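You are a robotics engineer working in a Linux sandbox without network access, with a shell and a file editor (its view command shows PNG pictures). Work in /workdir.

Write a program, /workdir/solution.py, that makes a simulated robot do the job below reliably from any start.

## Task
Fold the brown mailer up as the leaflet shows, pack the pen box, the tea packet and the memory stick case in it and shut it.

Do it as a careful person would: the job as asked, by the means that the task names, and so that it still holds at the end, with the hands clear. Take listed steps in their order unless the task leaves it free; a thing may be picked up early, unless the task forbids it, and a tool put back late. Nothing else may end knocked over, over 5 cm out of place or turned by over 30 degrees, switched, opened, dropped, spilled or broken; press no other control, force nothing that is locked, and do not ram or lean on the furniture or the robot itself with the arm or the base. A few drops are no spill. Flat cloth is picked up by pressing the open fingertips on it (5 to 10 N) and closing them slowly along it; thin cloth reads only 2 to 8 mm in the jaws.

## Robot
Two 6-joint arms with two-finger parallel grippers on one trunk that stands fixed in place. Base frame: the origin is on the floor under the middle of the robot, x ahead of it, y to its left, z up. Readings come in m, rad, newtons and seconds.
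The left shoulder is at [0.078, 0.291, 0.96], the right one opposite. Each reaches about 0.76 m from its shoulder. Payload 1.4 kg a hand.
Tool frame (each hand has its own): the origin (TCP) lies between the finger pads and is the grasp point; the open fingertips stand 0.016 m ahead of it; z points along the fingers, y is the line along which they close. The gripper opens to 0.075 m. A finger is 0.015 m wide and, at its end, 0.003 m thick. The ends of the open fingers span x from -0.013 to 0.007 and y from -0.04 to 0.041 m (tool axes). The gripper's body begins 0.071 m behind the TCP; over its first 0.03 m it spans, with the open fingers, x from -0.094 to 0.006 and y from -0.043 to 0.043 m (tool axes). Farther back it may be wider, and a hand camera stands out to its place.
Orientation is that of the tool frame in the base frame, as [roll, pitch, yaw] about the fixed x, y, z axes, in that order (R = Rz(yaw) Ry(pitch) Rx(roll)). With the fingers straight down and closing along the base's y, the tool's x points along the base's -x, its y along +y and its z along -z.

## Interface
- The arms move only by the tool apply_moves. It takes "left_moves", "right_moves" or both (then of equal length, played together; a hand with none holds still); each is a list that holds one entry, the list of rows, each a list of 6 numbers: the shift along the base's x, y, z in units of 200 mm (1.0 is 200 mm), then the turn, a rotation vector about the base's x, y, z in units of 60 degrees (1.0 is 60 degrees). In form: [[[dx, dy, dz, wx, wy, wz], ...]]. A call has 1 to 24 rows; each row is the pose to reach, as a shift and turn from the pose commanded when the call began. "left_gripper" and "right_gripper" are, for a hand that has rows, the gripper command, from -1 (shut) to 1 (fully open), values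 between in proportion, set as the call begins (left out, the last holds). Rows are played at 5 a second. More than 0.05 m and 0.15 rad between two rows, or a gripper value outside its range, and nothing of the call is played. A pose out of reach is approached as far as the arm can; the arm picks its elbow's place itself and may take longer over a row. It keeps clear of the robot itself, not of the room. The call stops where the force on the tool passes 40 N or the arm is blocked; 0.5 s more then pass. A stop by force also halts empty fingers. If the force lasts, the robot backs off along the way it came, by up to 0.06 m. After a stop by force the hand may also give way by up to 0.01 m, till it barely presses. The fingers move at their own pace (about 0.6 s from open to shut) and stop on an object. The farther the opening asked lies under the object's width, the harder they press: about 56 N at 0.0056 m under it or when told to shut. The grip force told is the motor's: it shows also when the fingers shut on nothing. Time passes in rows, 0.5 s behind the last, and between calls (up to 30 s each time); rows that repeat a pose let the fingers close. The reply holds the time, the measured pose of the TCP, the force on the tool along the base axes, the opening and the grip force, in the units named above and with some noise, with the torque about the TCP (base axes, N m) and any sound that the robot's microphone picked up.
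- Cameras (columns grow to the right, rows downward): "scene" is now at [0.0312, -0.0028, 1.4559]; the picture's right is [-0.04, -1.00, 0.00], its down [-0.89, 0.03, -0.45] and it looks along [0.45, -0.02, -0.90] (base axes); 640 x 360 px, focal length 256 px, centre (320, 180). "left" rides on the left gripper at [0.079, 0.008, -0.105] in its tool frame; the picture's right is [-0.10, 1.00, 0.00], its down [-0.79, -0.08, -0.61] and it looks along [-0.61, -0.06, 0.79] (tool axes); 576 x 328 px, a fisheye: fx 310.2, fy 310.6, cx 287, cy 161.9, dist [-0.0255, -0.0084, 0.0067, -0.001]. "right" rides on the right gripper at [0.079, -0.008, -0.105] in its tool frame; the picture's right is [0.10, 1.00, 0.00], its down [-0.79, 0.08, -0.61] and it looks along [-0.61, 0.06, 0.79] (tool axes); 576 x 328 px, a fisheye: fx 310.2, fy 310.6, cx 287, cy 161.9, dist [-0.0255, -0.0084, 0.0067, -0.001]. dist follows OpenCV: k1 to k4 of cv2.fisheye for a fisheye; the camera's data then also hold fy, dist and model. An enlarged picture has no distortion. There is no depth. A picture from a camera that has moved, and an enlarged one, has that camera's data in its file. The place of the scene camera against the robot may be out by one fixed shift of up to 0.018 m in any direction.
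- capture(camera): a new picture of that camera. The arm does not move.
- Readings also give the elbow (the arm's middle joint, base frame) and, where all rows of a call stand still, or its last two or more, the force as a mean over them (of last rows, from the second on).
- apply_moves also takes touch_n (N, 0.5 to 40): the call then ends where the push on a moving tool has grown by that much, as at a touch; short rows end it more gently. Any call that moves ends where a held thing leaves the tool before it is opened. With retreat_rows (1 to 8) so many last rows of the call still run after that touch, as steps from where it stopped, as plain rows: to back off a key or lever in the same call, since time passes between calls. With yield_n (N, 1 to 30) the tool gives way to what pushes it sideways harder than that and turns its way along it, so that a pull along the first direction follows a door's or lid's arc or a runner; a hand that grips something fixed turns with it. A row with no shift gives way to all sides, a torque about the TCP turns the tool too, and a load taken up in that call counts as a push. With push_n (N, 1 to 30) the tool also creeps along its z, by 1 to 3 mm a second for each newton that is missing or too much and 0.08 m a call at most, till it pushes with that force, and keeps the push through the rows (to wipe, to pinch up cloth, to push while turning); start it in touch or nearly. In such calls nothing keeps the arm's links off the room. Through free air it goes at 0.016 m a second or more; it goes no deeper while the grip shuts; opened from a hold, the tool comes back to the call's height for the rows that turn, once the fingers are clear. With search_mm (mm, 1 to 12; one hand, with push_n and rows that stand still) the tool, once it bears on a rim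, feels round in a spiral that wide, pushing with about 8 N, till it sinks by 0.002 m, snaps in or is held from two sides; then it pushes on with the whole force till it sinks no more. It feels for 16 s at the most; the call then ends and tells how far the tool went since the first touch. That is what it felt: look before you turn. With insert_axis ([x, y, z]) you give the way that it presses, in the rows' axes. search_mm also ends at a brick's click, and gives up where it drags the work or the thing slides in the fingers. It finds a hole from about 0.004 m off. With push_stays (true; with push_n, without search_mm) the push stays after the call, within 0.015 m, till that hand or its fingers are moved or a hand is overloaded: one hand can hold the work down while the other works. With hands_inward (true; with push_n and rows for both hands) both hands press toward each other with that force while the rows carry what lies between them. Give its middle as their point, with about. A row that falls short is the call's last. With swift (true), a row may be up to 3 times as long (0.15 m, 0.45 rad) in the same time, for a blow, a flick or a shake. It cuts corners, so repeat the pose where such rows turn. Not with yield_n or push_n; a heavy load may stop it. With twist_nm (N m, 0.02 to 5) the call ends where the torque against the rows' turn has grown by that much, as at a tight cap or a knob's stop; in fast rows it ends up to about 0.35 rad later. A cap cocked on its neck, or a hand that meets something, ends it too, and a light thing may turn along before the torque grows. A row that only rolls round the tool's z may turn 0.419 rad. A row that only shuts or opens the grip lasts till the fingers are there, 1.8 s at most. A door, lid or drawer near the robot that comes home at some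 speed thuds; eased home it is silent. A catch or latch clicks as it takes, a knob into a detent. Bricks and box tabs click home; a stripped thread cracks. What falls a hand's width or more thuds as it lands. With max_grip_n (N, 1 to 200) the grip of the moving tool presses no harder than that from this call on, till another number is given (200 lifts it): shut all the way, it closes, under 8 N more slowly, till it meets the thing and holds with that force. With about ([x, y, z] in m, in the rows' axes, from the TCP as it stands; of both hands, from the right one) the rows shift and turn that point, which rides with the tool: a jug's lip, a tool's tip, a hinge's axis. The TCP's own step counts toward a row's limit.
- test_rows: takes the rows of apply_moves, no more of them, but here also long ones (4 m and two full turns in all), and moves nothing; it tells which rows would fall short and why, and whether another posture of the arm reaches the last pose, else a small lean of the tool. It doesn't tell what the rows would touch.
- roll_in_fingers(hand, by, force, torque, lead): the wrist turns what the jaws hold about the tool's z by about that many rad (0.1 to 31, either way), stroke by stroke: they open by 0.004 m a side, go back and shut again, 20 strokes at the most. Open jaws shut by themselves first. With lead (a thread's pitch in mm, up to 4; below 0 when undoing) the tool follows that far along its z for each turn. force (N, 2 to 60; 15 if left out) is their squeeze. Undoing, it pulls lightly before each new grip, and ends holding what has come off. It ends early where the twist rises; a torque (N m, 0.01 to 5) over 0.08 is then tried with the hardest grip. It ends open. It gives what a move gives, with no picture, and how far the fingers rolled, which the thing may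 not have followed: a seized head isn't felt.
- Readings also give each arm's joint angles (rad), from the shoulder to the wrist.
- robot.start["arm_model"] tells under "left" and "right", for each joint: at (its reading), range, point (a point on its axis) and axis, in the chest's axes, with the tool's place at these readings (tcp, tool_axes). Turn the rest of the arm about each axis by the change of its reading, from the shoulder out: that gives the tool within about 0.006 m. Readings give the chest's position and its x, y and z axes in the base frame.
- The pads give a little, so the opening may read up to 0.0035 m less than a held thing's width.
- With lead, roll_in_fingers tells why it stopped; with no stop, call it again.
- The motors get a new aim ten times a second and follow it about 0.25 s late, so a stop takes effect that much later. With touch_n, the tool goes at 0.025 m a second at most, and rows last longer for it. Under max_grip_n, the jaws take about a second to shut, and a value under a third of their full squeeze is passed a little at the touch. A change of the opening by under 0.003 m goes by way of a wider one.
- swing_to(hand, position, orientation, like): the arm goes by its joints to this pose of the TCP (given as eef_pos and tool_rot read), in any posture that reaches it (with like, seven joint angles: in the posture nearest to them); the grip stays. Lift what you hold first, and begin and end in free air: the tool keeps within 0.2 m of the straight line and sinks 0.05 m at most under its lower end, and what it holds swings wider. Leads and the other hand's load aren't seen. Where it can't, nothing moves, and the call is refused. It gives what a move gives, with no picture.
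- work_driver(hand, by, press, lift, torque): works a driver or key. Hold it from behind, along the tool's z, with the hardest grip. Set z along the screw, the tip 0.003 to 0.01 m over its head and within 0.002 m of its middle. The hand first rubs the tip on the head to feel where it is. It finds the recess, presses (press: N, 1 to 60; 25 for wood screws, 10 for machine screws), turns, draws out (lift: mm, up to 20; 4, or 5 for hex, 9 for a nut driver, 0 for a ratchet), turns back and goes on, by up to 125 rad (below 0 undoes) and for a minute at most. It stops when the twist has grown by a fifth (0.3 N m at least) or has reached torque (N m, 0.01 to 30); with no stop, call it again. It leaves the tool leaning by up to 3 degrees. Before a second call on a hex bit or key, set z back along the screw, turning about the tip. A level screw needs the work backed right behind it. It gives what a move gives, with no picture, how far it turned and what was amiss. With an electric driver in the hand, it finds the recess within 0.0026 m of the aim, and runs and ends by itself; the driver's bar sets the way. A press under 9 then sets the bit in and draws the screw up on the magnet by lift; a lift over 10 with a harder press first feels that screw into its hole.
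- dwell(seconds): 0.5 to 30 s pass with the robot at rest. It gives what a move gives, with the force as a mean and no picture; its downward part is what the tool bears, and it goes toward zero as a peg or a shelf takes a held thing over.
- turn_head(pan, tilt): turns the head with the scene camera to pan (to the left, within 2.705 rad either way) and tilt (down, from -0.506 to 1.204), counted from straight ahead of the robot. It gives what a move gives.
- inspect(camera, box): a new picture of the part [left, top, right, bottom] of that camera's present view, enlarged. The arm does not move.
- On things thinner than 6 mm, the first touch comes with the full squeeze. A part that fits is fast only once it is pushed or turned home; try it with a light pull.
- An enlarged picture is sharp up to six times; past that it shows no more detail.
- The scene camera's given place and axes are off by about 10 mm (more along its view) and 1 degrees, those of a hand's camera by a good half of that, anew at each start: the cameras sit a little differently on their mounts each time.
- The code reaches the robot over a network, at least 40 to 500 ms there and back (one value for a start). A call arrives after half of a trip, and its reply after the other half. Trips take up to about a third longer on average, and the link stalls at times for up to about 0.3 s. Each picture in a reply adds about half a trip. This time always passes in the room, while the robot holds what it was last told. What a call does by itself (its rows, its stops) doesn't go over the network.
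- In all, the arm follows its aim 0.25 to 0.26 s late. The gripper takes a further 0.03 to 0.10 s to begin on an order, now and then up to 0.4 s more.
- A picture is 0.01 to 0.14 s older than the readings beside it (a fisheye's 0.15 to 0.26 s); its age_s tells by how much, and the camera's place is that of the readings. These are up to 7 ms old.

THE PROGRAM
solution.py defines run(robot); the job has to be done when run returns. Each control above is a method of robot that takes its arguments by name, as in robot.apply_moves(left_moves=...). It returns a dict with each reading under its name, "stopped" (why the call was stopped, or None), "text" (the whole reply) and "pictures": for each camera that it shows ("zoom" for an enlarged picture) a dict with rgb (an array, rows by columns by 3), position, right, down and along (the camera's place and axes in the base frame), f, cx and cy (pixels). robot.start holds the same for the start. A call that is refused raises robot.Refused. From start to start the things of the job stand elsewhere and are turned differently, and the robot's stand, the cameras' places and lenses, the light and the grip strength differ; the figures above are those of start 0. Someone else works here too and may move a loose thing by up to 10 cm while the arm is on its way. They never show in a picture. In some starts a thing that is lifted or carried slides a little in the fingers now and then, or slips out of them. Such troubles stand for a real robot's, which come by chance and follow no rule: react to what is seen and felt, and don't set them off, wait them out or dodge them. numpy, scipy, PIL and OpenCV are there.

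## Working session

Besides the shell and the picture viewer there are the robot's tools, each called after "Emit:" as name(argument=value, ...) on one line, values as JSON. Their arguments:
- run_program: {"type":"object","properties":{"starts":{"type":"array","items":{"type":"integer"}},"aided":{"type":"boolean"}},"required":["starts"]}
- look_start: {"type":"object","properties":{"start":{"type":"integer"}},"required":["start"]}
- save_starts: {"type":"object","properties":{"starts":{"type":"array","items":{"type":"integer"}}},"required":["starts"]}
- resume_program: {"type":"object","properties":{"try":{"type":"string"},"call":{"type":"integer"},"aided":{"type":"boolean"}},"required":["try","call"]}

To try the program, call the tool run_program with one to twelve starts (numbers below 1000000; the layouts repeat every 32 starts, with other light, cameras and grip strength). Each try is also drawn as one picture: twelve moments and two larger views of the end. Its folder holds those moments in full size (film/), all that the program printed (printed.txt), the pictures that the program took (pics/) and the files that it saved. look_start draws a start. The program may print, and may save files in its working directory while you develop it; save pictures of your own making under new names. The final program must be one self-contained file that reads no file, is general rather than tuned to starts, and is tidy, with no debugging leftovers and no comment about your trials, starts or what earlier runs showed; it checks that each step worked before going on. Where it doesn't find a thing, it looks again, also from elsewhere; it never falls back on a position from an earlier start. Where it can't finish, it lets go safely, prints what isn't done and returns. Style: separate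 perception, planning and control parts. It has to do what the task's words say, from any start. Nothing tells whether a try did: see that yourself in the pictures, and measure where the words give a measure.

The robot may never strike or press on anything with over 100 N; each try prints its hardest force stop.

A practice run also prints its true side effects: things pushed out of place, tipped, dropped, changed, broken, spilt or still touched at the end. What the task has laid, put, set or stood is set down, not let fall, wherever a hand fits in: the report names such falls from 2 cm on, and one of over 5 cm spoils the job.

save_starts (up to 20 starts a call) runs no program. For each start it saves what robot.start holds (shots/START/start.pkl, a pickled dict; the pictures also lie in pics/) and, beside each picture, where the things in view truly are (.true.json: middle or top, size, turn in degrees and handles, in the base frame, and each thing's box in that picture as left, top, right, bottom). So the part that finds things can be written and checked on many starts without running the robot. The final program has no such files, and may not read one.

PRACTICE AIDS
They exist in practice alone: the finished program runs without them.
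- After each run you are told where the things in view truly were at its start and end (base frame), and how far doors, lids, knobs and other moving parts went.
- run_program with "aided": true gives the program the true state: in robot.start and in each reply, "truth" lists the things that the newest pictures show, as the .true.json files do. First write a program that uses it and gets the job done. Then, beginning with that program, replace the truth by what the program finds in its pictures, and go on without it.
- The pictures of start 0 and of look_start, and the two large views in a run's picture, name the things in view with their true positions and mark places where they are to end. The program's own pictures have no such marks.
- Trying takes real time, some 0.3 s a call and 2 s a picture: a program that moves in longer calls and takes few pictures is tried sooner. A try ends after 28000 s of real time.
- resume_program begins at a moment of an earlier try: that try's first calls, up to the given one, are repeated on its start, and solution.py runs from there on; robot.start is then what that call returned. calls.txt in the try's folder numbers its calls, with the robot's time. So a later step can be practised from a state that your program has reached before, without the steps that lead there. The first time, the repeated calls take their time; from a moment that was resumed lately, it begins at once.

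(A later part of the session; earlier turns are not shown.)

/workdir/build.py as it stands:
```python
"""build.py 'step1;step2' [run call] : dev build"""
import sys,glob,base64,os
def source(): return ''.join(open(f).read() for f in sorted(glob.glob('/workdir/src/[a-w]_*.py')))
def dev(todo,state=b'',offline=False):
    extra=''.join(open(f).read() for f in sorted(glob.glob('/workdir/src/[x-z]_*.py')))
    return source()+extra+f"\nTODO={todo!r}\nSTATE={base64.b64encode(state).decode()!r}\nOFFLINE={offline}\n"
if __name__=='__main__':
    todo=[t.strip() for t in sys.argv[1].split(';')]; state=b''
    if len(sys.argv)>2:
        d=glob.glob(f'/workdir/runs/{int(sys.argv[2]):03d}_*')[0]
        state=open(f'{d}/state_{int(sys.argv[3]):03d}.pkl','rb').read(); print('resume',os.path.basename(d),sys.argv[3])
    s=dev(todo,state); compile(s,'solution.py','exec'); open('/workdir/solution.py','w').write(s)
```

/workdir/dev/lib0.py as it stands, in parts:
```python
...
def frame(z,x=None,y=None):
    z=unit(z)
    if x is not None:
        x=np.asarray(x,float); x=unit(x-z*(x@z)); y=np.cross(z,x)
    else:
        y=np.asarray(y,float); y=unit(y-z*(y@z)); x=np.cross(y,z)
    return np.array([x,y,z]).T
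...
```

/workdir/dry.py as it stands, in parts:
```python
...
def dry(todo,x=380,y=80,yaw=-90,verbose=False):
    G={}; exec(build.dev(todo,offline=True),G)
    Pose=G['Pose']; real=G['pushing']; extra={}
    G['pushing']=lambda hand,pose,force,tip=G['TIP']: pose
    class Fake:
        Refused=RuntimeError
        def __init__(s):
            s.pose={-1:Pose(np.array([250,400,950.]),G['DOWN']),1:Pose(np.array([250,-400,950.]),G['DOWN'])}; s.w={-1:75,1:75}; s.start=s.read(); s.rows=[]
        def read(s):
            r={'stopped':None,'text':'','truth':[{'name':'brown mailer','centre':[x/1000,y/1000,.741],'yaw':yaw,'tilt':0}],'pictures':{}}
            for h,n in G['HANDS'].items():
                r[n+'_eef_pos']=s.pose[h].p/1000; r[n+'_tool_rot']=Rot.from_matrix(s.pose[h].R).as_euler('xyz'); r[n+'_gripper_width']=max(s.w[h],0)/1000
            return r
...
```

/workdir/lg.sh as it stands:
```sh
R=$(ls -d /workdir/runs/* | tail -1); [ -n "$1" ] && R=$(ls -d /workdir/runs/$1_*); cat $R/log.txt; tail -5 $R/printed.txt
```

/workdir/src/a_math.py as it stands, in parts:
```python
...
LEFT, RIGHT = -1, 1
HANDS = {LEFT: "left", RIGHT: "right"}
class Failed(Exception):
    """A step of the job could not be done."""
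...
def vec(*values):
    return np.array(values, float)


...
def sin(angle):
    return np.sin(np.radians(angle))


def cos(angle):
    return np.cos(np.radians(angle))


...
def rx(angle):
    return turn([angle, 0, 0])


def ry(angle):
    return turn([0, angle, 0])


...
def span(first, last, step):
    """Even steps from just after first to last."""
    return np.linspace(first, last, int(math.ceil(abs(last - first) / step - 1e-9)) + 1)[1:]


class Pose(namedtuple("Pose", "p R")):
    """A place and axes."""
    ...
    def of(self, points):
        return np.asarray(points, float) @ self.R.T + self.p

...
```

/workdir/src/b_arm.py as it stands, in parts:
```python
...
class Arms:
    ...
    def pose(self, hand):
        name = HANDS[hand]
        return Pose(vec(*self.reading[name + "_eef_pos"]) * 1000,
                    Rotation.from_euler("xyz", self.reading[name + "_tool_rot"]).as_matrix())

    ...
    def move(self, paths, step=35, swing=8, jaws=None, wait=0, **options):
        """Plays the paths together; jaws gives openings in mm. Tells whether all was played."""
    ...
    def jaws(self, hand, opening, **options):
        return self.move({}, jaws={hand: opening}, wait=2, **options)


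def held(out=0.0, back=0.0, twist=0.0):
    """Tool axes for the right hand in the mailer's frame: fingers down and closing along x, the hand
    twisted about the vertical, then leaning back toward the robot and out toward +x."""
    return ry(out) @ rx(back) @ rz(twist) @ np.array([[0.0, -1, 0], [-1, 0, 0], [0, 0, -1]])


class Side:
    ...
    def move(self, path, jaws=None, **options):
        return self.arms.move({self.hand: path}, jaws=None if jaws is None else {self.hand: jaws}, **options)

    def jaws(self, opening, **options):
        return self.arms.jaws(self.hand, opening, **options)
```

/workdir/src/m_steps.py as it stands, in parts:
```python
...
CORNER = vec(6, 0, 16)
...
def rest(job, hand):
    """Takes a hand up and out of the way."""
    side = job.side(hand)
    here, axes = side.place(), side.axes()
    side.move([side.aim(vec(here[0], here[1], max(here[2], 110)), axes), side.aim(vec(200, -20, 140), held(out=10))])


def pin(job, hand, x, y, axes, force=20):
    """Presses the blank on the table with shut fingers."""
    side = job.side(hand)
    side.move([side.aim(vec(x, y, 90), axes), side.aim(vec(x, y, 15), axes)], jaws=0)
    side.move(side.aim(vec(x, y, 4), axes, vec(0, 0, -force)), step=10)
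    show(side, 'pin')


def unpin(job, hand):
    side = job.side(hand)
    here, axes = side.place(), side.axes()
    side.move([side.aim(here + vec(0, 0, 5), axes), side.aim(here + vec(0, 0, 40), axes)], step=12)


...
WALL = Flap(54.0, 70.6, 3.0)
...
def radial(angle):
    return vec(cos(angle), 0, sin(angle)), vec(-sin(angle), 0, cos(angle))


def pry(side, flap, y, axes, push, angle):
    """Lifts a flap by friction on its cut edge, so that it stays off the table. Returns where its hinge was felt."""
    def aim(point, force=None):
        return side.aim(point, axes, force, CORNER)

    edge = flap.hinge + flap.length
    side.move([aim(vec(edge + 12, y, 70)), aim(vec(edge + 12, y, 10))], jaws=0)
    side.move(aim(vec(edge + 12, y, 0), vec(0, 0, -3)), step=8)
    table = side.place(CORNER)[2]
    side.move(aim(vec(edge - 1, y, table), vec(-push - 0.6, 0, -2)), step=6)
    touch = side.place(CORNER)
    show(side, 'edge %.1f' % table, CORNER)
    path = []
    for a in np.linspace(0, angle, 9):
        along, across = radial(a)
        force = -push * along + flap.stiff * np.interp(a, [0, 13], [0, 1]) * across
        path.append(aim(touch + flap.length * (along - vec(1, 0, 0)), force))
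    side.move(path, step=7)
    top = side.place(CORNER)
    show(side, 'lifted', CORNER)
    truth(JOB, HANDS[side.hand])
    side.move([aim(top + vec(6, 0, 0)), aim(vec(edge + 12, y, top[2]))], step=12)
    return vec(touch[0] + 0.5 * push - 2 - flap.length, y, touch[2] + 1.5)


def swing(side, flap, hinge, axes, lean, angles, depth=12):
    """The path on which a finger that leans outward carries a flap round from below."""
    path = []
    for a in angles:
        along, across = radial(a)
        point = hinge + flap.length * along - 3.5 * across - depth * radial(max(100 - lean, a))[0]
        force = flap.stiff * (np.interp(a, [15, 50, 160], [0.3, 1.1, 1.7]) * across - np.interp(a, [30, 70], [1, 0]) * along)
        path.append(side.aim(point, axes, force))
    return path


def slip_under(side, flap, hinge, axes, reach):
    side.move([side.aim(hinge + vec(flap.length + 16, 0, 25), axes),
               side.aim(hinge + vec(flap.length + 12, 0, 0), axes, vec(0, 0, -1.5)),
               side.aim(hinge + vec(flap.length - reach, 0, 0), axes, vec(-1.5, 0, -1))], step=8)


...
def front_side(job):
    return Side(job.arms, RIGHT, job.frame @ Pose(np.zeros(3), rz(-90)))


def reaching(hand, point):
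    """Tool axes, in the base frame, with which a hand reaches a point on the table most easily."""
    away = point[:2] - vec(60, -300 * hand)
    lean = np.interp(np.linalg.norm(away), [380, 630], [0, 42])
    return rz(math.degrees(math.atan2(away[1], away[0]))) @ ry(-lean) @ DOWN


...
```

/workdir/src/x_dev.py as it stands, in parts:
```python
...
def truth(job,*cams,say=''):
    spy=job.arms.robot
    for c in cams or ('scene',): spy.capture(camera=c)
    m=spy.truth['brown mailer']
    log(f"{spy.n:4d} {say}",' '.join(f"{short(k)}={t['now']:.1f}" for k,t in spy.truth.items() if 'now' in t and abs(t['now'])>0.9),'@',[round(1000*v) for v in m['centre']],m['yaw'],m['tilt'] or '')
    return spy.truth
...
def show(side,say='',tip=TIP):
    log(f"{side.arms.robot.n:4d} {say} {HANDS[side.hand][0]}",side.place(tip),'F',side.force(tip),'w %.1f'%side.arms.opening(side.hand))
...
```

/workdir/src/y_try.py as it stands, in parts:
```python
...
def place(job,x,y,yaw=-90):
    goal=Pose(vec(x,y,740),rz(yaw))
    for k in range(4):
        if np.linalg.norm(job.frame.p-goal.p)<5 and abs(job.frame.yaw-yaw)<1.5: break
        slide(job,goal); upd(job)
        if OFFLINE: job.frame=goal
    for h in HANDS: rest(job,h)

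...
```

```bash
cd /workdir && python3 - <<'E'
import re
s=open('src/m_steps.py').read()
a=s.index('def pry('); b=s.index('def swing(')
s=s[:a]+'''def lift_edge(side, flap, y, axes, push, angle, follow):
    """Lifts a flap by friction on its cut edge. Returns where its hinge was felt, or None if it slipped off."""
    def aim(point, force=None, tilt=0):
        return side.aim(point, ry(-tilt) @ axes, force, CORNER)

    edge = flap.hinge + flap.length
    side.move([aim(vec(edge + 12, y, 70)), aim(vec(edge + 12, y, 10))], jaws=0)
    side.move(aim(vec(edge + 12, y, 0), vec(0, 0, -3)), step=8)
    table = side.place(CORNER)[2]
    side.move(aim(vec(edge - 1, y, table), vec(-push - 0.6, 0, -2)), step=6)
    touch = side.place(CORNER)
    show(side, 'edge %.1f' % table, CORNER)
    hinge = touch - vec(flap.length, 0, 0)
    path = []
    for a in np.linspace(0, angle, 9):
        along, across = radial(a)
        force = -push * along + flap.stiff * np.interp(a, [0, 13], [0, 1]) * across
        path.append(aim(hinge + flap.length * along, force, follow * a))
    side.move(path, step=6)
    top = side.place(CORNER)
    bearing = -side.force(CORNER) @ along
    show(side, 'lifted %.1f' % bearing, CORNER)
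    truth(JOB, HANDS[side.hand])
    side.move([aim(top + vec(6, 0, 4), None, follow * angle), aim(vec(edge + 12, y, top[2] + 5))], step=12)
    return hinge + vec(0.5 * push - 2, 0, 1.5) if bearing > push / 2 else None


def pry(side, flap, y, axes, push, angle):
    """Creases a flat flap so that it stays off the table. Returns where its hinge was felt."""
    for lean, follow in ((0, 0.4), (0, 0.4), (-5, 0.2), (5, 0.5), (-9, 0.3), (0, 0)):
        hinge = lift_edge(side, flap, y, ry(lean) @ axes, push, angle, follow)
        if hinge is not None:
            return hinge
    raise Failed("a flap could not be lifted off the table")


'''+s[b:]
a=s.index('def reaching(')
s=s[:a]+'''def raise_front_wall(job):
    side = front_side(job)
    pin(job, LEFT, 35, -10, held(out=33, back=-8, twist=30), 22)
    hinge = pry(side, WALL, 45, held(-8, -15, 194), 7.5, 42)
    truth(job, 'right', say='pried')
    unpin(job, LEFT)
    pin(job, LEFT, 20, 32, held(out=31), 22)
    axes = held(20, -22, 165)
    hinge[1] = 30
    slip_under(side, WALL, hinge, axes, 6)
    path = swing(side, WALL, hinge, axes, 20, span(15, 130, 10))
    side.move(path, step=9)
    show(side); truth(job, 'right')
    for a, force in ((145, 12), (155, 17), (165, 19), (170, 21)):
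        along, across = radial(a)
        side.move(side.aim(hinge + 58 * along - 3 * across, axes, force * across), step=8, wait=2)
        show(side); truth(job, 'right')
    side.move(path[:5:-1] + [side.aim(hinge + vec(50, 0, 85), axes)], step=14)
    truth(job, 'right', say='free')
    unpin(job, LEFT)
    for hand in HANDS:
        rest(job, hand)
    truth(job)


def pinch_front_wall(job, hand):
    side = job.side(hand)
    axes = held(out=35, twist=90)
    spot = vec(30, -54, 42)
    side.move([side.aim(spot + vec(30, 0, 70), axes), side.aim(spot, axes)], jaws=45, step=25)
    side.jaws(0)
    show(side, 'wall pinched')
    side.move(side.aim(side.place(), axes, vec(0, 0, -12)), step=10)
    show(side, 'wall held'); truth(job, HANDS[hand])


def let_go(job, hand, opening=30):
    side = job.side(hand)
    here, axes = side.place(), side.axes()
    side.move(side.aim(here, axes), step=10)
    side.jaws(opening)
    side.move(side.aim(here - 60 * axes[:, 2], axes), step=20)


def fold_front_ear(job, hand):
    side = job.side(hand)
    pinch_front_wall(job, -hand)

    def aim(angle, force=0, lift=0):
        along, across = vec(cos(angle), sin(angle), 0), vec(-sin(angle), cos(angle), 0)
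        axes = held(out=np.interp(angle, [60, 150], [5, 22]), twist=np.clip(angle - 90, -55, 80))
        return side.aim(vec(92.5, -54, 42 + lift) + 33 * along - 4 * across, axes, force * across)

    side.move([aim(-100, 0, 50), aim(-100)], jaws=0, step=25)
    for first, last in ((-100, -30), (-30, 45), (45, 110), (110, 150), (150, 175)):
        side.move([aim(a, np.interp(a, [-60, 0, 150, 175], [0, 2.5, 3.5, 8])) for a in span(first, last, 12)], step=10)
        show(side); truth(job, HANDS[hand])
    side.move([aim(a) for a in span(175, 75, 20)] + [aim(75, 0, 50)], step=14)
    truth(job, HANDS[hand], say='free')
    rest(job, hand)
    let_go(job, -hand)
    rest(job, -hand)
    truth(job)


'''+s[a:]
open('src/m_steps.py','w').write(s)
E
python3 dry.py 'setup(job);raise_front_wall(job);fold_front_ear(job,RIGHT);fold_front_ear(job,LEFT)' 405,55,-90 375,55,-90
```

```text
POSE (405.0, 55.0, -90.0)
Traceback (most recent call last):
  File "<string>", line 518, in run
  File "<string>", line 1, in <module>
  File "<string>", line 382, in raise_front_wall
  File "<string>", line 337, in pry
Failed: a flap could not be lifted off the table

POSE (375.0, 55.0, -90.0)
Traceback (most recent call last):
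  File "<string>", line 518, in run
  File "<string>", line 1, in <module>
  File "<string>", line 382, in raise_front_wall
  File "<string>", line 337, in pry
Failed: a flap could not be lifted off the table
```

```bash
cd /workdir && python3 - <<'E'
s=open('dry.py').read()
s=s.replace("G['pushing']=lambda hand,pose,force,tip=G['TIP']: pose","G['pushing']=lambda hand,pose,force,tip=G['TIP']: (extra.__setitem__(hand,force),pose)[1]\n    G['exerted']=lambda hand,*a: extra.get(hand,np.zeros(3))")
s=s.replace("r[n+'_gripper_width']=max(s.w[h],0)/1000","r[n+'_gripper_width']=max(s.w[h],2.5)/1000")
open('dry.py','w').write(s)
E
python3 dry.py 'setup(job);raise_front_wall(job);fold_front_ear(job,RIGHT);fold_front_ear(job,LEFT)' 405,55,-90 375,55,-90
```

```text
POSE (405.0, 55.0, -90.0)
**fold_front_ear:11                                  margin 0.45 r6 gap 8 ('base', 'base') axes 138 plate 91 table 78
**fold_front_ear:13                                  margin 0.62 r4 gap 12 ('base', 'base') axes 149 plate 131 table 78
POSE (375.0, 55.0, -90.0)
**slip_under:1<raise_front_wall:9                    margin 0.76 r3 gap 76 ('base', 'cam') axes 264 plate 4 table 55
**raise_front_wall:11                                margin 0.80 r3 gap 63 ('base', 'cam') axes 194 plate 26 table 63
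**fold_front_ear:11                                  margin 0.40 r6 gap 8 ('base', 'base') axes 141 plate 61 table 78
**fold_front_ear:13                                  margin 0.68 r4 gap 10 ('base', 'base') axes 143 plate 101 table 78
```

```bash
cd /workdir && sed -i 's/spot = vec(30, -54, 42)/spot = vec(48, -54, 42)/; s/axes = held(20, -22, 165)/axes = held(14, -22, 176)/; s/path = swing(side, WALL, hinge, axes, 20, span(15, 130, 10))/path = swing(side, WALL, hinge, axes, 14, span(15, 130, 10))/' src/m_steps.py && python3 dry.py 'setup(job);raise_front_wall(job);fold_front_ear(job,RIGHT);fold_front_ear(job,LEFT)' 405,55,-90 375,55,-90; python3 build.py 'upd(job);raise_front_wall(job);upd(job);fold_front_ear(job,RIGHT);upd(job);fold_front_ear(job,LEFT)' 37 57
```

```text
POSE (405.0, 55.0, -90.0)
POSE (375.0, 55.0, -90.0)
**slip_under:1<raise_front_wall:9                    margin 0.80 r3 gap 76 ('base', 'cam') axes 264 plate 11 table 63
resume 037_start9 57
```

Emit:
resume_program(try="037_start9", call=57, aided=true)

```text
start 9: the program ran to its end; ended at 177 s after 39 calls; force stops 0; side effects: mailer is still touched; picture: runs/038_start9/film.png
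truly, at the start (base frame, m): brown mailer middle [0.386, 0.118, 0.741], turned -95.0 degrees; pen box middle [0.492, -0.293, 0.748], turned -81.0 degrees; brown mailer inside top [0.39, 0.118, 0.743], turned -95.0 degrees; tea packet middle [0.329, -0.28, 0.748], turned 95.0 degrees; memory stick case middle [0.601, -0.323, 0.748], turned 50.0 degrees; brown mailer right front ear middle [0.288, 0.01, 0.741], turned to -0.0 degrees (shut 90.0, open 0.0); brown mailer front wall middle [0.297, 0.126, 0.741], turned to 0.0 degrees (shut 90.0, open 0.0); brown mailer right inner wall middle [0.368, -0.089, 0.741], turned to 0.0 degrees (shut 90.0, open 0.0); brown mailer right outer wall middle [0.375, -0.013, 0.741], turned to -0.0 degrees (shut 90.0, open 0.0); brown mailer right wall top middle [0.372, -0.051, 0.741], turned to 0.0 degrees (shut 90.0, open 0.0); brown mailer right back ear middle [0.464, -0.005, 0.741], turned to 0.0 degrees (shut 90.0, open 0.0); brown mailer left front ear middle [0.308, 0.242, 0.741], turned to -0.0 degrees (shut 90.0, open 0.0); brown mailer back wall middle [0.475, 0.111, 0.741], turned to -0.0 degrees (shut 90.0, open 0.0); brown mailer left outer wall middle [0.397, 0.249, 0.741], turned to -0.0 degrees (shut 90.0, open 0.0); brown mailer left wall top middle [0.4, 0.288, 0.741], turned to 0.0 degrees (shut 90.0, open 0.0); brown mailer left back ear middle [0.483, 0.227, 0.741], turned to 0.0 degrees (shut 90.0, open 0.0)
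truly, at the end (base frame, m): brown mailer middle [0.416, 0.059, 0.741], turned -83.0 degrees; pen box middle [0.492, -0.293, 0.748], turned -81.0 degrees; brown mailer inside top [0.42, 0.059, 0.743], turned -83.0 degrees; tea packet middle [0.329, -0.28, 0.748], turned 95.0 degrees; memory stick case middle [0.601, -0.323, 0.748], turned 50.0 degrees; brown mailer left outer wall middle [0.401, 0.189, 0.741], turned to 0.0 degrees (shut 90.0, open 0.0); brown mailer front wall middle [0.328, 0.048, 0.741], turned to 0.0 degrees (shut 90.0, open 0.0); brown mailer left back ear middle [0.493, 0.158, 0.765], turned to 96.2 degrees (shut 90.0, open 0.0); brown mailer left front ear middle [0.315, 0.164, 0.742], turned to 0.2 degrees (shut 90.0, open 0.0); brown mailer back wall middle [0.505, 0.069, 0.741], turned to 0.0 degrees (shut 90.0, open 0.0); brown mailer left wall top middle [0.396, 0.228, 0.742], turned to 0.2 degrees (shut 90.0, open 0.0); brown mailer right front ear middle [0.343, -0.067, 0.742], turned to 0.1 degrees (shut 90.0, open 0.0); brown mailer left inner wall middle [0.392, 0.266, 0.742], turned to -0.0 degrees (shut 90.0, open 0.0); brown mailer right back ear middle [0.515, -0.025, 0.765], turned to 84.5 degrees (shut 90.0, open 0.0); brown mailer right outer wall middle [0.432, -0.072, 0.742], turned to 0.2 degrees (shut 90.0, open 0.0); brown mailer lid middle [0.592, 0.08, 0.742], turned to -0.0 degrees (shut 90.0, open 0.0)
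truly, parts that move: brown mailer right front ear turns from 90 (shut) to 0 (open) degrees: -0 at the start, -0 to 0.1 on the way, 0.1 at the end; brown mailer front wall turns from 90 (shut) to 0 (open) degrees: 0 at the start, 0 to 0.7 on the way, 0 at the end; brown mailer right inner wall turns from 90 (shut) to 0 (open) degrees: 0 at the start, 0 to 0.1 on the way, 0.1 at the end; brown mailer right outer wall turns from 90 (shut) to 0 (open) degrees: -0 at the start, -0 to 0.3 on the way, 0.2 at the end; brown mailer right wall top turns from 90 (shut) to 0 (open) degrees: 0 at the start, -0.2 to 0 on the way, -0.2 at the end; brown mailer right back ear turns from 90 (shut) to 0 (open) degrees: 0 at the start, 0 to 163.3 on the way, 84.5 at the end; brown mailer left front ear turns from 90 (shut) to 0 (open) degrees: -0 at the start, -0 to 0.2 on the way, 0.2 at the end; brown mailer back wall turns from 90 (shut) to 0 (open) degrees: -0 at the start, -0 to -0 on the way, 0 at the end
```

```bash
cd /workdir && sh lg.sh | cut -c1-200
```

```text
== upd(job)
  58  Rbe=84.5 Lbe=96.4 @ [404, 57, 741] -90.0 
   state 58
== raise_front_wall(job)
  60 pin l [ 41.3 -10.6   3.3] F [ -1.5  -0.1 -22.8] w 0.2
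  63 edge 2.0 r [118.9  48.    2.8] F [-7.2 -0.6 -2.4] w 0.1
  64 lifted 0.1 r [49.9 41.3 45.5] F [ 0.1  0.  -0.3] w 0.1
  65  Rbe=84.5 Lbe=96.3 @ [406, 57, 741] -89.0 
  69 edge 1.9 r [116.2  45.6   2.8] F [-6.8 -0.4 -2. ] w 0.1
  70 lifted 0.1 r [47.9 39.6 44.8] F [-0.  -0.1 -0.2] w 0.1
  71  Rbe=84.5 Lbe=96.3 @ [409, 58, 741] -87.0 
  75 edge 1.9 r [113.2  46.1   2.1] F [-6.3 -0.5 -1.7] w 0.1
  76 lifted 0.1 r [44.2 39.9 46.8] F [ 0.1 -0.1 -0.3] w 0.1
  77  Rbe=84.5 Lbe=96.3 @ [411, 58, 741] -86.0 
  81 edge 2.3 r [110.6  45.5   2.9] F [-5.7 -0.3 -0.9] w 0.1
  82 lifted 0.2 r [41.8 40.3 45.8] F [ 0.1 -0.1 -0.3] w 0.1
  83  Rbe=84.5 Lbe=96.3 @ [413, 58, 741] -85.0 
  87 edge 1.8 r [108.4  46.    2.5] F [-5.5 -0.8 -2. ] w 0.1
  88 lifted 0.2 r [39.7 40.5 42.2] F [ 0.1 -0.  -0.5] w 0.1
  89  Rbe=84.5 Lbe=96.2 @ [415, 59, 741] -84.0 
  93 edge 1.9 r [105.3  43.5   3.2] F [-5.1 -0.2 -1. ] w 0.1
  94 lifted -0.3 r [41.  37.7 53.6] F [-0.   0.3  0.5] w 0.1
  95  Rbe=84.5 Lbe=96.2 @ [416, 59, 741] -83.0 
Traceback (most recent call last):
  File "solution.py", line 518, in run
    eval(name,globals(),{'job':job})
    ~~~~^^^^^^^^^^^^^^^^^^^^^^^^^^^^
  File "<string>", line 1, in <module>
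  File "solution.py", line 382, in raise_front_wall
    hinge = pry(side, WALL, 45, held(-8, -15, 194), 7.5, 42)
  File "solution.py", line 337, in pry
    raise Failed("a flap could not be lifted off the table")
<run_path>.Failed: a flap could not be lifted off the table
```

```bash
cd /workdir && cat dev/lay.py dev/rect.py; python3 dev/lay.py | head -40; cat mont.py; ls shots/0 shots/0/pics
```

```text
import json,pickle,numpy as np,cv2
ims=[]
for s in range(32):
    th={}
    for c in ('scene','left','right'):
        for t in json.load(open(f'shots/{s}/pics/000_{c}.true.json'))['things']: th[t['name']]=t
    m=th['brown mailer']
    print(s,m['centre'][:2],m['yaw'],*[(n[0],th[n]['centre'][:2],int(th[n]['yaw'])) for n in ('pen box','tea packet','memory stick case') if n in th])
    st=pickle.load(open(f'shots/{s}/start.pkl','rb')); p=st['pictures']['scene']
    X,Y=np.meshgrid(np.arange(0.9,0.1,-0.005),np.arange(0.75,-0.65,-0.005),indexing='ij')
    d=np.stack([X,Y,X*0+0.74],-1)-p['position']; z=d@p['along']
    u=p['cx']+p['f']*(d@p['right'])/z; v=p['cy']+p['f']*(d@p['down'])/z
    im=cv2.remap(np.ascontiguousarray(p['rgb']),u.astype('f'),v.astype('f'),cv2.INTER_LINEAR)
    im=np.clip(im*1.5,0,255).astype('uint8')
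    cv2.drawMarker(im,(150,100),(255,255,0),0,6); cv2.putText(im,str(s),(2,12),0,0.45,(255,255,0))
    ims.append(im)
g=np.vstack([np.hstack(ims[i:i+4]) for i in range(0,32,4)])
cv2.imwrite('v/a.png',g[...,::-1])
import sys,json,glob,numpy as np,cv2
from PIL import Image,ImageDraw
R=sys.argv[1]
C=np.array([0.366,0.151,0.743]);a=np.radians(-89);M=np.array([[np.cos(a),-np.sin(a),0],[np.sin(a),np.cos(a),0],[0,0,1]])
S=3
xs=np.arange(-270*S,270*S)/S;ys=np.arange(320*S,-150*S,-1)/S
X,Y=np.meshgrid(xs,ys);P=C+np.stack([X,Y,0*X],-1)@M.T/1000
out=np.zeros(X.shape+(3,),np.uint8)
for f in sorted(glob.glob(R+'/pics/*zoom.png')):
    c=json.load(open(f[:-3]+'json'));im=np.array(Image.open(f).convert('RGB'))
    d=P-c['position'];z=d@c['along'];u=c['cx']+c['f']*(d@c['right'])/z-.5;v=c['cy']+c['f']*(d@c['down'])/z-.5
    w=cv2.remap(im,u.astype('f4'),v.astype('f4'),cv2.INTER_CUBIC);ok=(u>2)&(u<637)&(v>2)&(v<357)
    out[ok]=w[ok]
Image.fromarray(np.clip(out*1.6,0,255).astype('u1')).save('v/a.png')
0 [0.365, 0.202] -113.0 ('p', [0.252, -0.191], -82) ('t', [0.38, -0.15], -90) ('m', [0.511, -0.253], 43)
1 [0.323, 0.083] -93.0 ('p', [0.316, -0.385], -179) ('t', [0.38, -0.25], -90) ('m', [0.522, -0.243], 29)
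2 [0.391, 0.268] -117.0 ('p', [0.401, -0.266], 138) ('t', [0.413, -0.14], -91) ('m', [0.585, -0.151], 160)
3 [0.458, 0.178] -99.0 ('p', [0.359, -0.205], -100) ('t', [0.483, -0.206], 173) ('m', [0.624, -0.153], -152)
4 [0.412, 0.323] -95.0 ('p', [0.358, -0.22], -166) ('t', [0.413, -0.085], -91) ('m', [0.608, -0.151], -104)
5 [0.38, 0.131] -70.0 ('p', [0.31, -0.154], -85) ('t', [0.427, -0.253], 165) ('m', [0.539, -0.307], -60)
6 [0.462, 0.165] -74.0 ('p', [0.371, -0.167], -88) ('t', [0.491, -0.228], -125) ('m', [0.643, -0.187], 27)
7 [0.362, 0.28] -67.0 ('p', [0.248, -0.185], -92) ('t', [0.38, -0.05], -90) ('m', [0.343, -0.167], 91)
8 [0.448, 0.187] -122.0 ('p', [0.441, -0.287], 172) ('t', [0.48, -0.15], -90) ('m', [0.649, -0.281], -174)
9 [0.386, 0.118] -95.0 ('p', [0.492, -0.293], -81) ('t', [0.329, -0.28], 95) ('m', [0.601, -0.323], 50)
10 [0.404, 0.165] -57.0 ('p', [0.353, -0.32], -161) ('t', [0.428, -0.207], -90) ('m', [0.584, -0.254], 159)
11 [0.36, 0.206] -107.0 ('p', [0.327, -0.261], -61) ('t', [0.444, -0.232], 101) ('m', [0.566, -0.162], -119)
12 [0.378, 0.087] -56.0 ('p', [0.336, -0.336], 73) ('t', [0.494, -0.359], -42) ('m', [0.54, -0.245], -85)
13 [0.454, 0.19] -101.0 ('p', [0.366, -0.122], 83) ('t', [0.55, -0.224], -93) ('m', [0.456, -0.21], 141)
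14 [0.357, 0.192] -106.0 ('p', [0.276, -0.158], -95) ('t', [0.38, -0.15], -90) ('m', [0.477, -0.321], 30)
15 [0.383, 0.211] -114.0 ('p', [0.346, -0.274], -23) ('t', [0.478, -0.213], -81) ('m', [0.626, -0.227], -60)
16 [0.324, 0.142] -108.0 ('p', [0.316, -0.372], -28) ('t', [0.38, -0.2], -90) ('m', [0.478, -0.239], -85)
17 [0.393, 0.07] -55.0 ('p', [0.313, -0.274], -86) ('t', [0.429, -0.319], -123) ('m', [0.543, -0.34], 87)
18 [0.387, 0.229] -67.0 ('p', [0.324, -0.305], -155) ('t', [0.38, -0.15], -90) ('m', [0.499, -0.176], -102)
19 [0.366, 0.151] -89.0 ('p', [0.415, -0.329], 0) ('t', [0.43, -0.2], -90) ('m', [0.564, -0.228], -103)
20 [0.417, 0.151] -110.0 ('p', [0.378, -0.206], -99) ('t', [0.486, -0.251], -162) ('m', [0.63, -0.298], 58)
21 [0.467, 0.327] -76.0 ('p', [0.345, 0.013], 104) ('t', [0.501, -0.125], 71) ('m', [0.631, -0.142], 3)
22 [0.396, 0.133] -107.0 ('p', [0.31, -0.288], -104) ('t', [0.443, -0.337], -108) ('m', [0.604, -0.339], 14)
23 [0.488, 0.18] -68.0 ('p', [0.373, -0.225], -89) ('t', [0.525, -0.305], -114) ('m', [0.64, -0.226], 53)
24 [0.47, 0.242] -101.0 ('p', [0.333, -0.042], 81) ('t', [0.48, -0.1], -90) ('m', [0.546, -0.181], -179)
25 [0.382, 0.212] -92.0 ('p', [0.345, -0.189], -90) ('t', [0.43, -0.15], -90) ('m', [0.529, -0.293], 149)
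26 [0.363, 0.143] -106.0 ('p', [0.316, -0.247], -87) ('t', [0.435, -0.287], -158) ('m', [0.573, -0.222], -63)
27 [0.46, 0.249] -118.0 ('p', [0.395, -0.155], -86) ('t', [0.48, -0.1], -90) ('m', [0.647, -0.184], 30)
28 [0.404, 0.186] -72.0 ('p', [0.33, -0.233], -86) ('t', [0.43, -0.2], -90) ('m', [0.494, -0.307], -36)
29 [0.448, 0.111] -100.0 ('p', [0.336, -0.317], -100) ('t', [0.444, -0.365], -54) ('m', [0.576, -0.372], 43)
30 [0.469, 0.092] -84.0 ('p', [0.346, -0.172], 79) ('t', [0.452, -0.287], -84) ('m', [0.668, -0.32], 172)
31 [0.388, 0.276] -99.0 ('p', [0.354, -0.153], 30) ('t', [0.603, -0.153], 172) ('m', [0.564, -0.033], -86)
import sys
from PIL import Image, ImageDraw
def mont(files,out,cols=3,scale=1.0,labels=None):
    ims=[Image.open(f).convert('RGB') if isinstance(f,str) else f for f in files]
    w=max(int(i.width*scale) for i in ims);h=max(int(i.height*scale) for i in ims)
    rows=(len(ims)+cols-1)//cols
    M=Image.new('RGB',(w*cols,h*rows))
    for k,i in enumerate(ims):
        i=i.resize((int(i.width*scale),int(i.height*scale)),Image.LANCZOS)
        d=ImageDraw.Draw(i)
        d.text((3,3),labels[k] if labels else (files[k][-30:] if isinstance(files[k],str) else str(k)),fill=(255,255,0))
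        M.paste(i,((k%cols)*w,(k//cols)*h))
    M.save(out)
if __name__=='__main__':
    mont(sys.argv[4:],sys.argv[1],int(sys.argv[2]),float(sys.argv[3]))
shots/0:
pics
start.pkl

shots/0/pics:
000_left.json
000_left.png
000_left.true.json
000_right.json
000_right.png
000_right.true.json
000_scene.json
000_scene.png
000_scene.true.json
```

View /workdir/v/a.png

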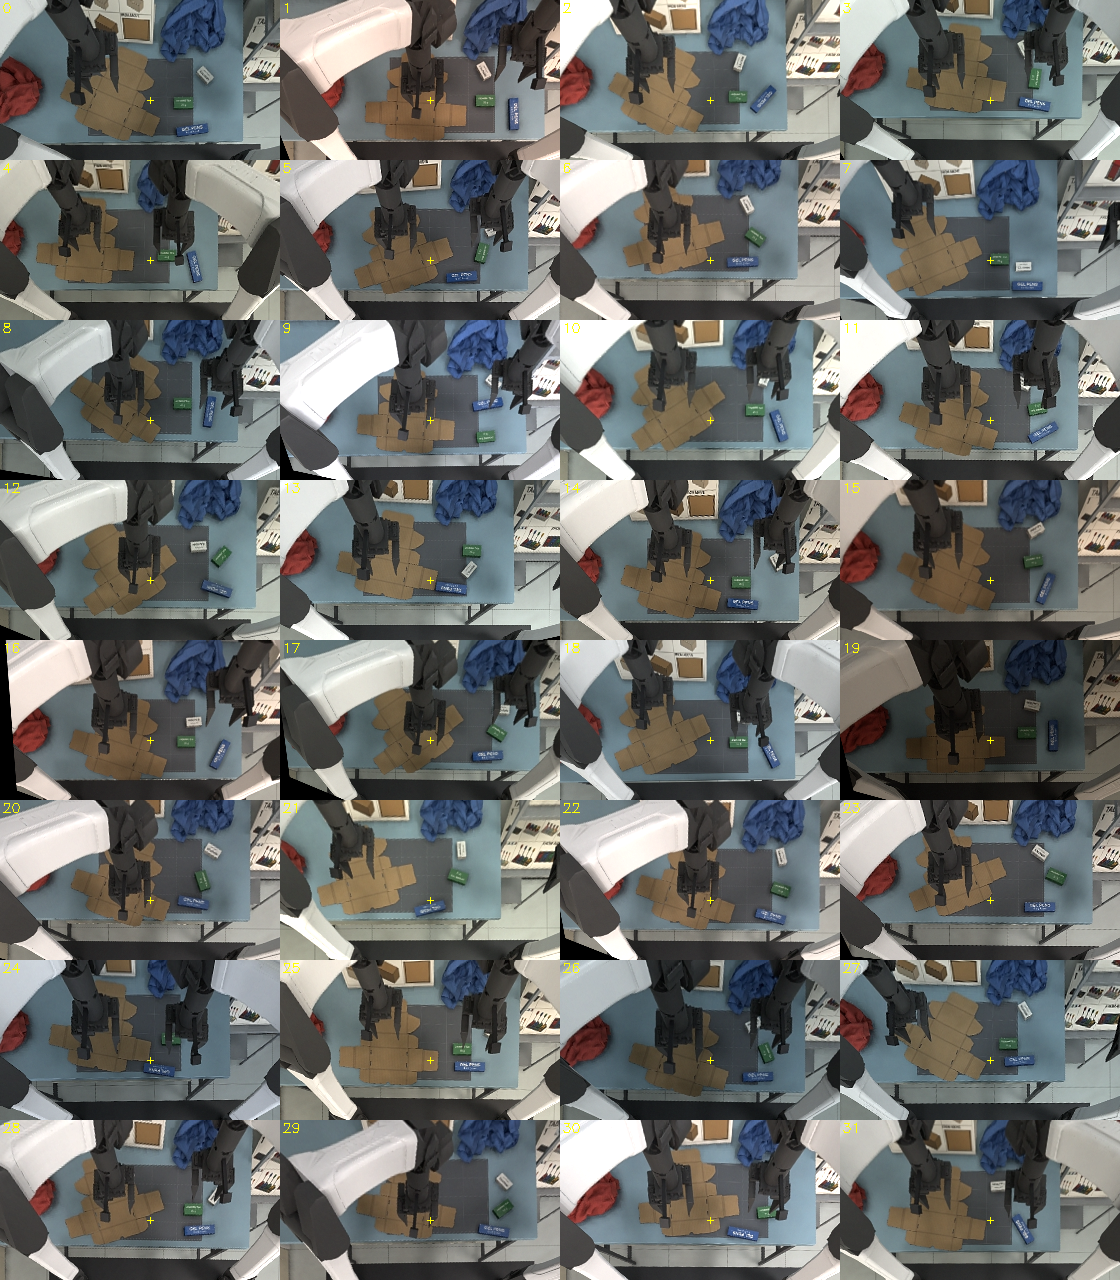

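```bash
cd /workdir && python3 - <<'E'
s=open('src/m_steps.py').read()
a=s.index('def raise_front_wall('); b=s.index('def pinch_front_wall(')
s=s[:a]+'''def about(pose, frame, point, rotation):
    """The pose turned about a point, both turn and point given in the frame."""
    centre, R = frame.of(point), frame.R @ rotation @ frame.R.T
    return Pose(centre + R @ (pose.p - centre), R @ pose.R)


def pinch(side, spot, axes, opening=45, back_off=60, **options):
    side.move([side.aim(spot - back_off * axes[:, 2], axes), side.aim(spot, axes)], jaws=opening, step=25)
    side.jaws(0, **options)
    show(side, 'pinched')


def crease_front_wall(job):
    """Holds the front wall on the table and tips the rest of the blank up by an ear."""
    side = job.side(LEFT)
    pin(job, RIGHT, 45, -82, held(out=30, back=-5, twist=70))
    pinch(side, vec(92.5, 82, 22), held(out=5, back=-8), max_grip_n=200)
    start = job.arms.command[LEFT]
    path = [about(start, job.frame, vec(0, -54, 0), rx(a)) for a in span(0, 58, 6)]
    side.move(path, step=14, wait=2)
    show(side); truth(job)
    side.move(path[:3:-1], step=14)
    unpin(job, RIGHT)
    side.move(path[3::-1] + [start], step=14)
    let_go(job, LEFT)
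    truth(job)


def raise_front_wall(job):
    side = front_side(job)
    pin(job, LEFT, 20, 30, held(out=31), 22)
    axes = held(10, -22, 178)
    hinge = vec(WALL.hinge, 30, 1.5)
    side.move([side.aim(hinge + vec(85, 0, 60), axes), side.aim(hinge + vec(80, 0, 5), axes)], jaws=0, step=20)
    path = []
    for a in span(10, 130, 10):
        along, across = radial(a)
        force = np.interp(a, [20, 35, 130], [0.5, 3.3, 4.5]) * across - np.interp(a, [45, 90], [5, 0]) * along
        path.append(side.aim(hinge + WALL.length * along - 3.5 * across - 15 * radial(max(90, a))[0], axes, force))
    side.move(path[:3], step=9)
    show(side); truth(job, 'right')
    side.move(path[3:], step=9)
    show(side); truth(job, 'right')
    for a, force in ((145, 12), (155, 17), (165, 19), (170, 21)):
        along, across = radial(a)
        side.move(side.aim(hinge + 57 * along - 3 * across, axes, force * across), step=8, wait=2)
        show(side); truth(job, 'right')
    side.move(path[:4:-1] + [side.aim(hinge + vec(50, 0, 85), axes)], step=14)
    truth(job, 'right', say='free')
    unpin(job, LEFT)
    for hand in HANDS:
        rest(job, hand)
    truth(job)


'''+s[b:]
open('src/m_steps.py','w').write(s)
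E
T='upd(job);crease_front_wall(job);upd(job);raise_front_wall(job);upd(job);fold_front_ear(job,RIGHT);upd(job);fold_front_ear(job,LEFT)'
python3 dry.py "$T" 420,55,-90 375,55,-90; python3 build.py "$T" 37 57
```

```text
POSE (420.0, 55.0, -90.0)
**pinch:1<crease_front_wall:4                        margin -0.19 lreach gap 116 ('base', 'cam') axes 266 plate 114 table 51
**pinch:2<crease_front_wall:4                        margin -0.04 lreach gap 116 ('base', 'cam') axes 266 plate 161 table 51
**crease_front_wall:7                                margin 0.09 lreach gap 88 ('base', 'rail') axes 207 plate 88 table 51
**crease_front_wall:11                               margin -0.04 lreach gap 98 ('base', 'cam') axes 220 plate 157 table 91
**let_go:3<crease_front_wall:12                      margin -0.04 lreach gap 999  axes 999 plate 999 table 999
**let_go:4<crease_front_wall:12                      margin -0.04 lreach gap 113 ('base', 'cam') axes 268 plate 157 table 91
**let_go:5<crease_front_wall:12                      margin -0.19 lreach gap 118 ('base', 'cam') axes 271 plate 157 table 91
**pin:3<raise_front_wall:2                           margin 0.05 lreach gap 68 ('base', 'f-') axes 208 plate 157 table 91
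POSE (375.0, 55.0, -90.0)
**raise_front_wall:5                                 margin 0.84 r3 gap 85 ('f-', 'cam') axes 242 plate 24 table 63
resume 037_start9 57
```

```bash
cd /workdir && sed -i 's/pinch(side, vec(92.5, 82, 22), held(out=5, back=-8), max_grip_n=200)/pinch(side, vec(92.5, 78, 22), held(out=5, back=6), back_off=45, max_grip_n=200)/; s/rx(a)) for a in span(0, 58, 6)/rx(a)) for a in span(0, 55, 6)/; s/pin(job, LEFT, 20, 30, held(out=31), 22)/pin(job, LEFT, 20, 30, held(out=31, back=5), 22)/' src/m_steps.py
T='upd(job);crease_front_wall(job);upd(job);raise_front_wall(job);upd(job);fold_front_ear(job,RIGHT);upd(job);fold_front_ear(job,LEFT)'
python3 dry.py "$T" 420,55,-90 375,55,-90; python3 build.py "$T" 37 57
```

```text
POSE (420.0, 55.0, -90.0)
POSE (375.0, 55.0, -90.0)
**raise_front_wall:5                                 margin 0.84 r3 gap 78 ('f-', 'cam') axes 233 plate 24 table 62
resume 037_start9 57
```

Emit:
resume_program(try="037_start9", call=57, aided=true)

```text
start 9: the program ran to its end; ended at 231 s after 84 calls; force stops 0; side effects: none; picture: runs/039_start9/film.png
truly, at the start (base frame, m): brown mailer middle [0.386, 0.118, 0.741], turned -95.0 degrees; pen box middle [0.492, -0.293, 0.748], turned -81.0 degrees; brown mailer inside top [0.39, 0.118, 0.743], turned -95.0 degrees; tea packet middle [0.329, -0.28, 0.748], turned 95.0 degrees; memory stick case middle [0.601, -0.323, 0.748], turned 50.0 degrees; brown mailer right front ear middle [0.288, 0.01, 0.741], turned to -0.0 degrees (shut 90.0, open 0.0); brown mailer front wall middle [0.297, 0.126, 0.741], turned to 0.0 degrees (shut 90.0, open 0.0); brown mailer right inner wall middle [0.368, -0.089, 0.741], turned to 0.0 degrees (shut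 90.0, open 0.0); brown mailer right outer wall middle [0.375, -0.013, 0.741], turned to -0.0 degrees (shut 90.0, open 0.0); brown mailer right wall top middle [0.372, -0.051, 0.741], turned to 0.0 degrees (shut 90.0, open 0.0); brown mailer right back ear middle [0.464, -0.005, 0.741], turned to 0.0 degrees (shut 90.0, open 0.0); brown mailer left front ear middle [0.308, 0.242, 0.741], turned to -0.0 degrees (shut 90.0, open 0.0); brown mailer back wall middle [0.475, 0.111, 0.741], turned to -0.0 degrees (shut 90.0, open 0.0); brown mailer left outer wall middle [0.397, 0.249, 0.741], turned to -0.0 degrees (shut 90.0, open 0.0); brown mailer left wall top middle [0.4, 0.288, 0.741], turned to 0.0 degrees (shut 90.0, open 0.0); brown mailer left back ear middle [0.483, 0.227, 0.741], turned to 0.0 degrees (shut 90.0, open 0.0)
truly, at the end (base frame, m): brown mailer middle [0.392, 0.058, 0.742], turned -99.0 degrees; pen box middle [0.492, -0.293, 0.748], turned -81.0 degrees; brown mailer inside top [0.396, 0.058, 0.743], turned -99.0 degrees; tea packet middle [0.329, -0.28, 0.748], turned 95.0 degrees; memory stick case middle [0.601, -0.323, 0.748], turned 50.0 degrees; brown mailer left inner wall middle [0.425, 0.264, 0.742], turned to -0.0 degrees (shut 90.0, open 0.0); brown mailer right inner wall middle [0.359, -0.148, 0.742], turned to 0.1 degrees (shut 90.0, open 0.0); brown mailer left wall top middle [0.419, 0.226, 0.742], turned to 0.2 degrees (shut 90.0, open 0.0); brown mailer right wall top middle [0.365, -0.11, 0.742], turned to -0.2 degrees (shut 90.0, open 0.0); brown mailer left front ear middle [0.378, 0.152, 0.775], turned to 94.9 degrees (shut 90.0, open 0.0); brown mailer right front ear middle [0.349, -0.026, 0.775], turned to 95.5 degrees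 (shut 90.0, open 0.0); brown mailer left outer wall middle [0.413, 0.188, 0.742], turned to 0.3 degrees (shut 90.0, open 0.0); brown mailer right outer wall middle [0.371, -0.072, 0.742], turned to 0.0 degrees (shut 90.0, open 0.0); brown mailer right back ear middle [0.464, -0.049, 0.765], turned to 84.5 degrees (shut 90.0, open 0.0); brown mailer left back ear middle [0.494, 0.137, 0.766], turned to 87.2 degrees (shut 90.0, open 0.0); brown mailer front wall middle [0.34, 0.067, 0.777], turned to 91.9 degrees (shut 90.0, open 0.0)
truly, parts that move: brown mailer right front ear turns from 90 (shut) to 0 (open) degrees: -0 at the start, -78.8 to 172 on the way, 95.5 at the end; brown mailer front wall turns from 90 (shut) to 0 (open) degrees: 0 at the start, 0 to 161.8 on the way, 91.9 at the end; brown mailer right inner wall turns from 90 (shut) to 0 (open) degrees: 0 at the start, 0 to 0.1 on the way, 0.1 at the end; brown mailer right outer wall turns from 90 (shut) to 0 (open) degrees: -0 at the start, -0 to 2.8 on the way, 0 at the end; brown mailer right wall top turns from 90 (shut) to 0 (open) degrees: 0 at the start, -0.2 to 0 on the way, -0.2 at the end; brown mailer right back ear turns from 90 (shut) to 0 (open) degrees: 0 at the start, 0 to 84.5 on the way, 84.5 at the end; brown mailer left front ear turns from 90 (shut) to 0 (open) degrees: -0 at the start, -78.8 to 172 on the way, 94.9 at the end; brown mailer back wall turns from 90 (shut) to 0 (open) degrees: -0 at the start, -0.1 to 5.3 on the way, -0 at the end
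```

```bash
cd /workdir && sh lg.sh | cut -c1-200
```

```text
== upd(job)
  58  Rbe=84.5 Lbe=96.4 @ [404, 57, 741] -90.0 
   state 58
== crease_front_wall(job)
  60 pin r [ 55.5 -89.1   2.6] F [ -1.9   0.3 -22.2] w 0.1
  62 pinched l [90.1 79.  25.9] F [ 0.3  0.2 -1.2] w 2.2
  63  l [ 89.7   7.6 123.4] F [ 1.3 -4.   2.7] w 2.2
  64  FW=49.9 Row=2.7 Rbe=84.5 BW=5.3 Lbe=86.5 @ [384, 57, 783] -90.0 50
  71  FW=22.8 Rbe=84.5 Lbe=87.2 @ [397, 62, 742] -93.0 
   state 71
== upd(job)
  72  FW=22.8 Rbe=84.5 Lbe=87.2 @ [397, 62, 742] -93.0 
   state 72
== raise_front_wall(job)
  74 pin l [26.4 25.6  2.4] F [ -1.7   0.4 -23.1] w 0.3
  76  r [105.3  32.4  29.3] F [-5.  -0.3 -0.3] w 0.1
  77  FW=40.6 Rbe=84.5 Lbe=87.2 @ [397, 62, 741] -93.0 
  78  r [22.6 34.1 45.1] F [-3.6 -0.5 -3.2] w 0.1
  79  FW=126.3 Rbe=84.5 Lbe=87.2 @ [397, 62, 741] -93.0 
  80  r [12.3 35.  35. ] F [ -7.4  -0.7 -10.5] w 0.1
  81  Rfe=-14.5 FW=142.2 Rbe=84.5 Lfe=-14.5 Lbe=87.2 @ [397, 62, 741] -93.0 
  82  r [ 8.8 35.7 28.4] F [ -8.2  -1.  -17.3] w 0.1
  83  Rfe=-40.6 FW=151.0 Rbe=84.5 Lfe=-40.6 Lbe=87.2 @ [397, 62, 741] -93.0 
  84  r [ 6.7 35.2 19.1] F [ -6.1  -1.  -20.5] w 0.1
  85  Rfe=-77.4 FW=161.3 Rbe=84.5 Lfe=-77.4 Lbe=87.2 @ [397, 62, 741] -93.0 
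  86  r [ 7.4 35.4 17.6] F [ -5.7  -1.6 -24.8] w 0.1
  87  Rfe=-78.8 FW=161.8 Rbe=84.5 Lfe=-78.8 Lbe=87.2 @ [397, 62, 741] -93.0 
  89 free Rfe=-42.1 FW=93.8 Rbe=84.5 Lfe=-42.1 Lbe=87.2 @ [397, 62, 741] -93.0 
  93  Rfe=-42.1 FW=93.8 Rbe=84.5 Lfe=-42.1 Lbe=87.2 @ [397, 62, 742] -93.0 
   state 93
== upd(job)
  94  Rfe=-42.1 FW=93.8 Rbe=84.5 Lfe=-42.1 Lbe=87.2 @ [397, 62, 742] -93.0 
   state 94
== fold_front_ear(job,RIGHT)
  96 wall pinched l [ 48.  -53.4  43.9] F [-0.6  0.3 -1.4] w 2.2
  97 wall held l [ 50.8 -53.5  41.7] F [ -0.2  -0.3 -11.2] w 2.2
  98  Rfe=-42.1 FW=88.5 Rbe=84.5 Lfe=-42.1 Lbe=87.2 @ [400, 59, 742] -96.0 
 100  r [113.7 -67.7  47.2] F [ 0.9  0.6 -1.6] w 0.1
 101  Rfe=9.1 FW=88.5 Rbe=84.5 Lfe=-42.1 Lbe=87.2 @ [400, 59, 742] -96.0 
 102  r [111.5 -32.1  46.8] F [-1.   2.1 -1. ] w 0.1
 103  Rfe=61.5 FW=88.5 Rbe=84.5 Lfe=-42.1 Lbe=87.2 @ [401, 60, 742] -95.0 
 104  r [ 77.4 -22.5  47.2] F [-2.1 -0.7 -1.2] w 0.1
 105  Rfe=117.6 FW=88.4 Rbe=84.5 Lfe=-42.1 Lbe=87.2 @ [401, 60, 742] -95.0 
 106  r [ 58.2 -38.6  43.5] F [-0.3 -2.2  0.2] w 0.1
 107  Rfe=164.7 FW=88.4 Rbe=84.5 Lfe=-42.1 Lbe=87.2 @ [401, 60, 742] -95.0 
 108  r [ 54.1 -55.9  44.3] F [ 0.4 -6.1 -1.1] w 0.1
 109  Rfe=172.0 FW=88.1 Rbe=84.5 Lfe=-42.1 Lbe=87.2 @ [394, 57, 742] -99.0 
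 111 free Rfe=95.6 FW=88.4 Rbe=84.5 Lfe=-42.1 Lbe=87.2 @ [395, 57, 742] -99.0 
 117  Rfe=95.6 FW=88.2 Rbe=84.5 Lfe=-42.1 Lbe=87.2 @ [396, 58, 742] -98.0 
   state 117
== upd(job)
 118  Rfe=95.6 FW=88.2 Rbe=84.5 Lfe=-42.1 Lbe=87.2 @ [396, 58, 742] -98.0 
   state 118
== fold_front_ear(job,LEFT)
 120 wall pinched r [ 49.2 -53.7  43. ] F [-0.7  0.2 -1.1] w 2.4
 121 wall held r [ 51.2 -54.6  40.8] F [  0.1  -0.1 -11.4] w 2.4
 122  Rfe=95.6 FW=92.1 Rbe=84.5 Lfe=-42.0 Lbe=87.2 @ [395, 55, 742] -101.0 
 124  l [118.  -69.4  43.3] F [ 0.8  0.6 -0.2] w 0.0
 125  Rfe=95.6 FW=92.1 Rbe=84.5 Lfe=-12.8 Lbe=87.2 @ [395, 55, 742] -101.0 
 126  l [114.4 -26.2  46.1] F [-1.2  1.2 -1.1] w 0.0
 127  Rfe=95.6 FW=92.2 Rbe=84.5 Lfe=42.2 Lbe=87.2 @ [395, 55, 742] -101.0 
 128  l [ 79.1 -22.8  42.6] F [-1.7 -0.9  0.2] w 0.0
 129  Rfe=95.6 FW=92.1 Rbe=84.5 Lfe=109.6 Lbe=87.2 @ [395, 55, 742] -101.0 
 130  l [ 62.5 -36.8  43.3] F [-1.2 -2.5 -0.7] w 0.0
 131  Rfe=95.6 FW=92.1 Rbe=84.5 Lfe=158.7 Lbe=87.2 @ [395, 55, 742] -101.0 
 132  l [ 59.7 -56.3  42.7] F [-0.8 -6.4 -1.8] w 0.0
 133  Rfe=95.6 FW=91.7 Rbe=84.5 Lfe=172.0 Lbe=87.2 @ [389, 60, 742] -97.0 
 135 free Rfe=95.5 FW=92.0 Rbe=84.5 Lfe=94.9 Lbe=87.2 @ [391, 59, 742] -98.0 
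 141  Rfe=95.5 FW=91.9 Rbe=84.5 Lfe=94.9 Lbe=87.2 @ [392, 58, 742] -99.0 
   state 141
```

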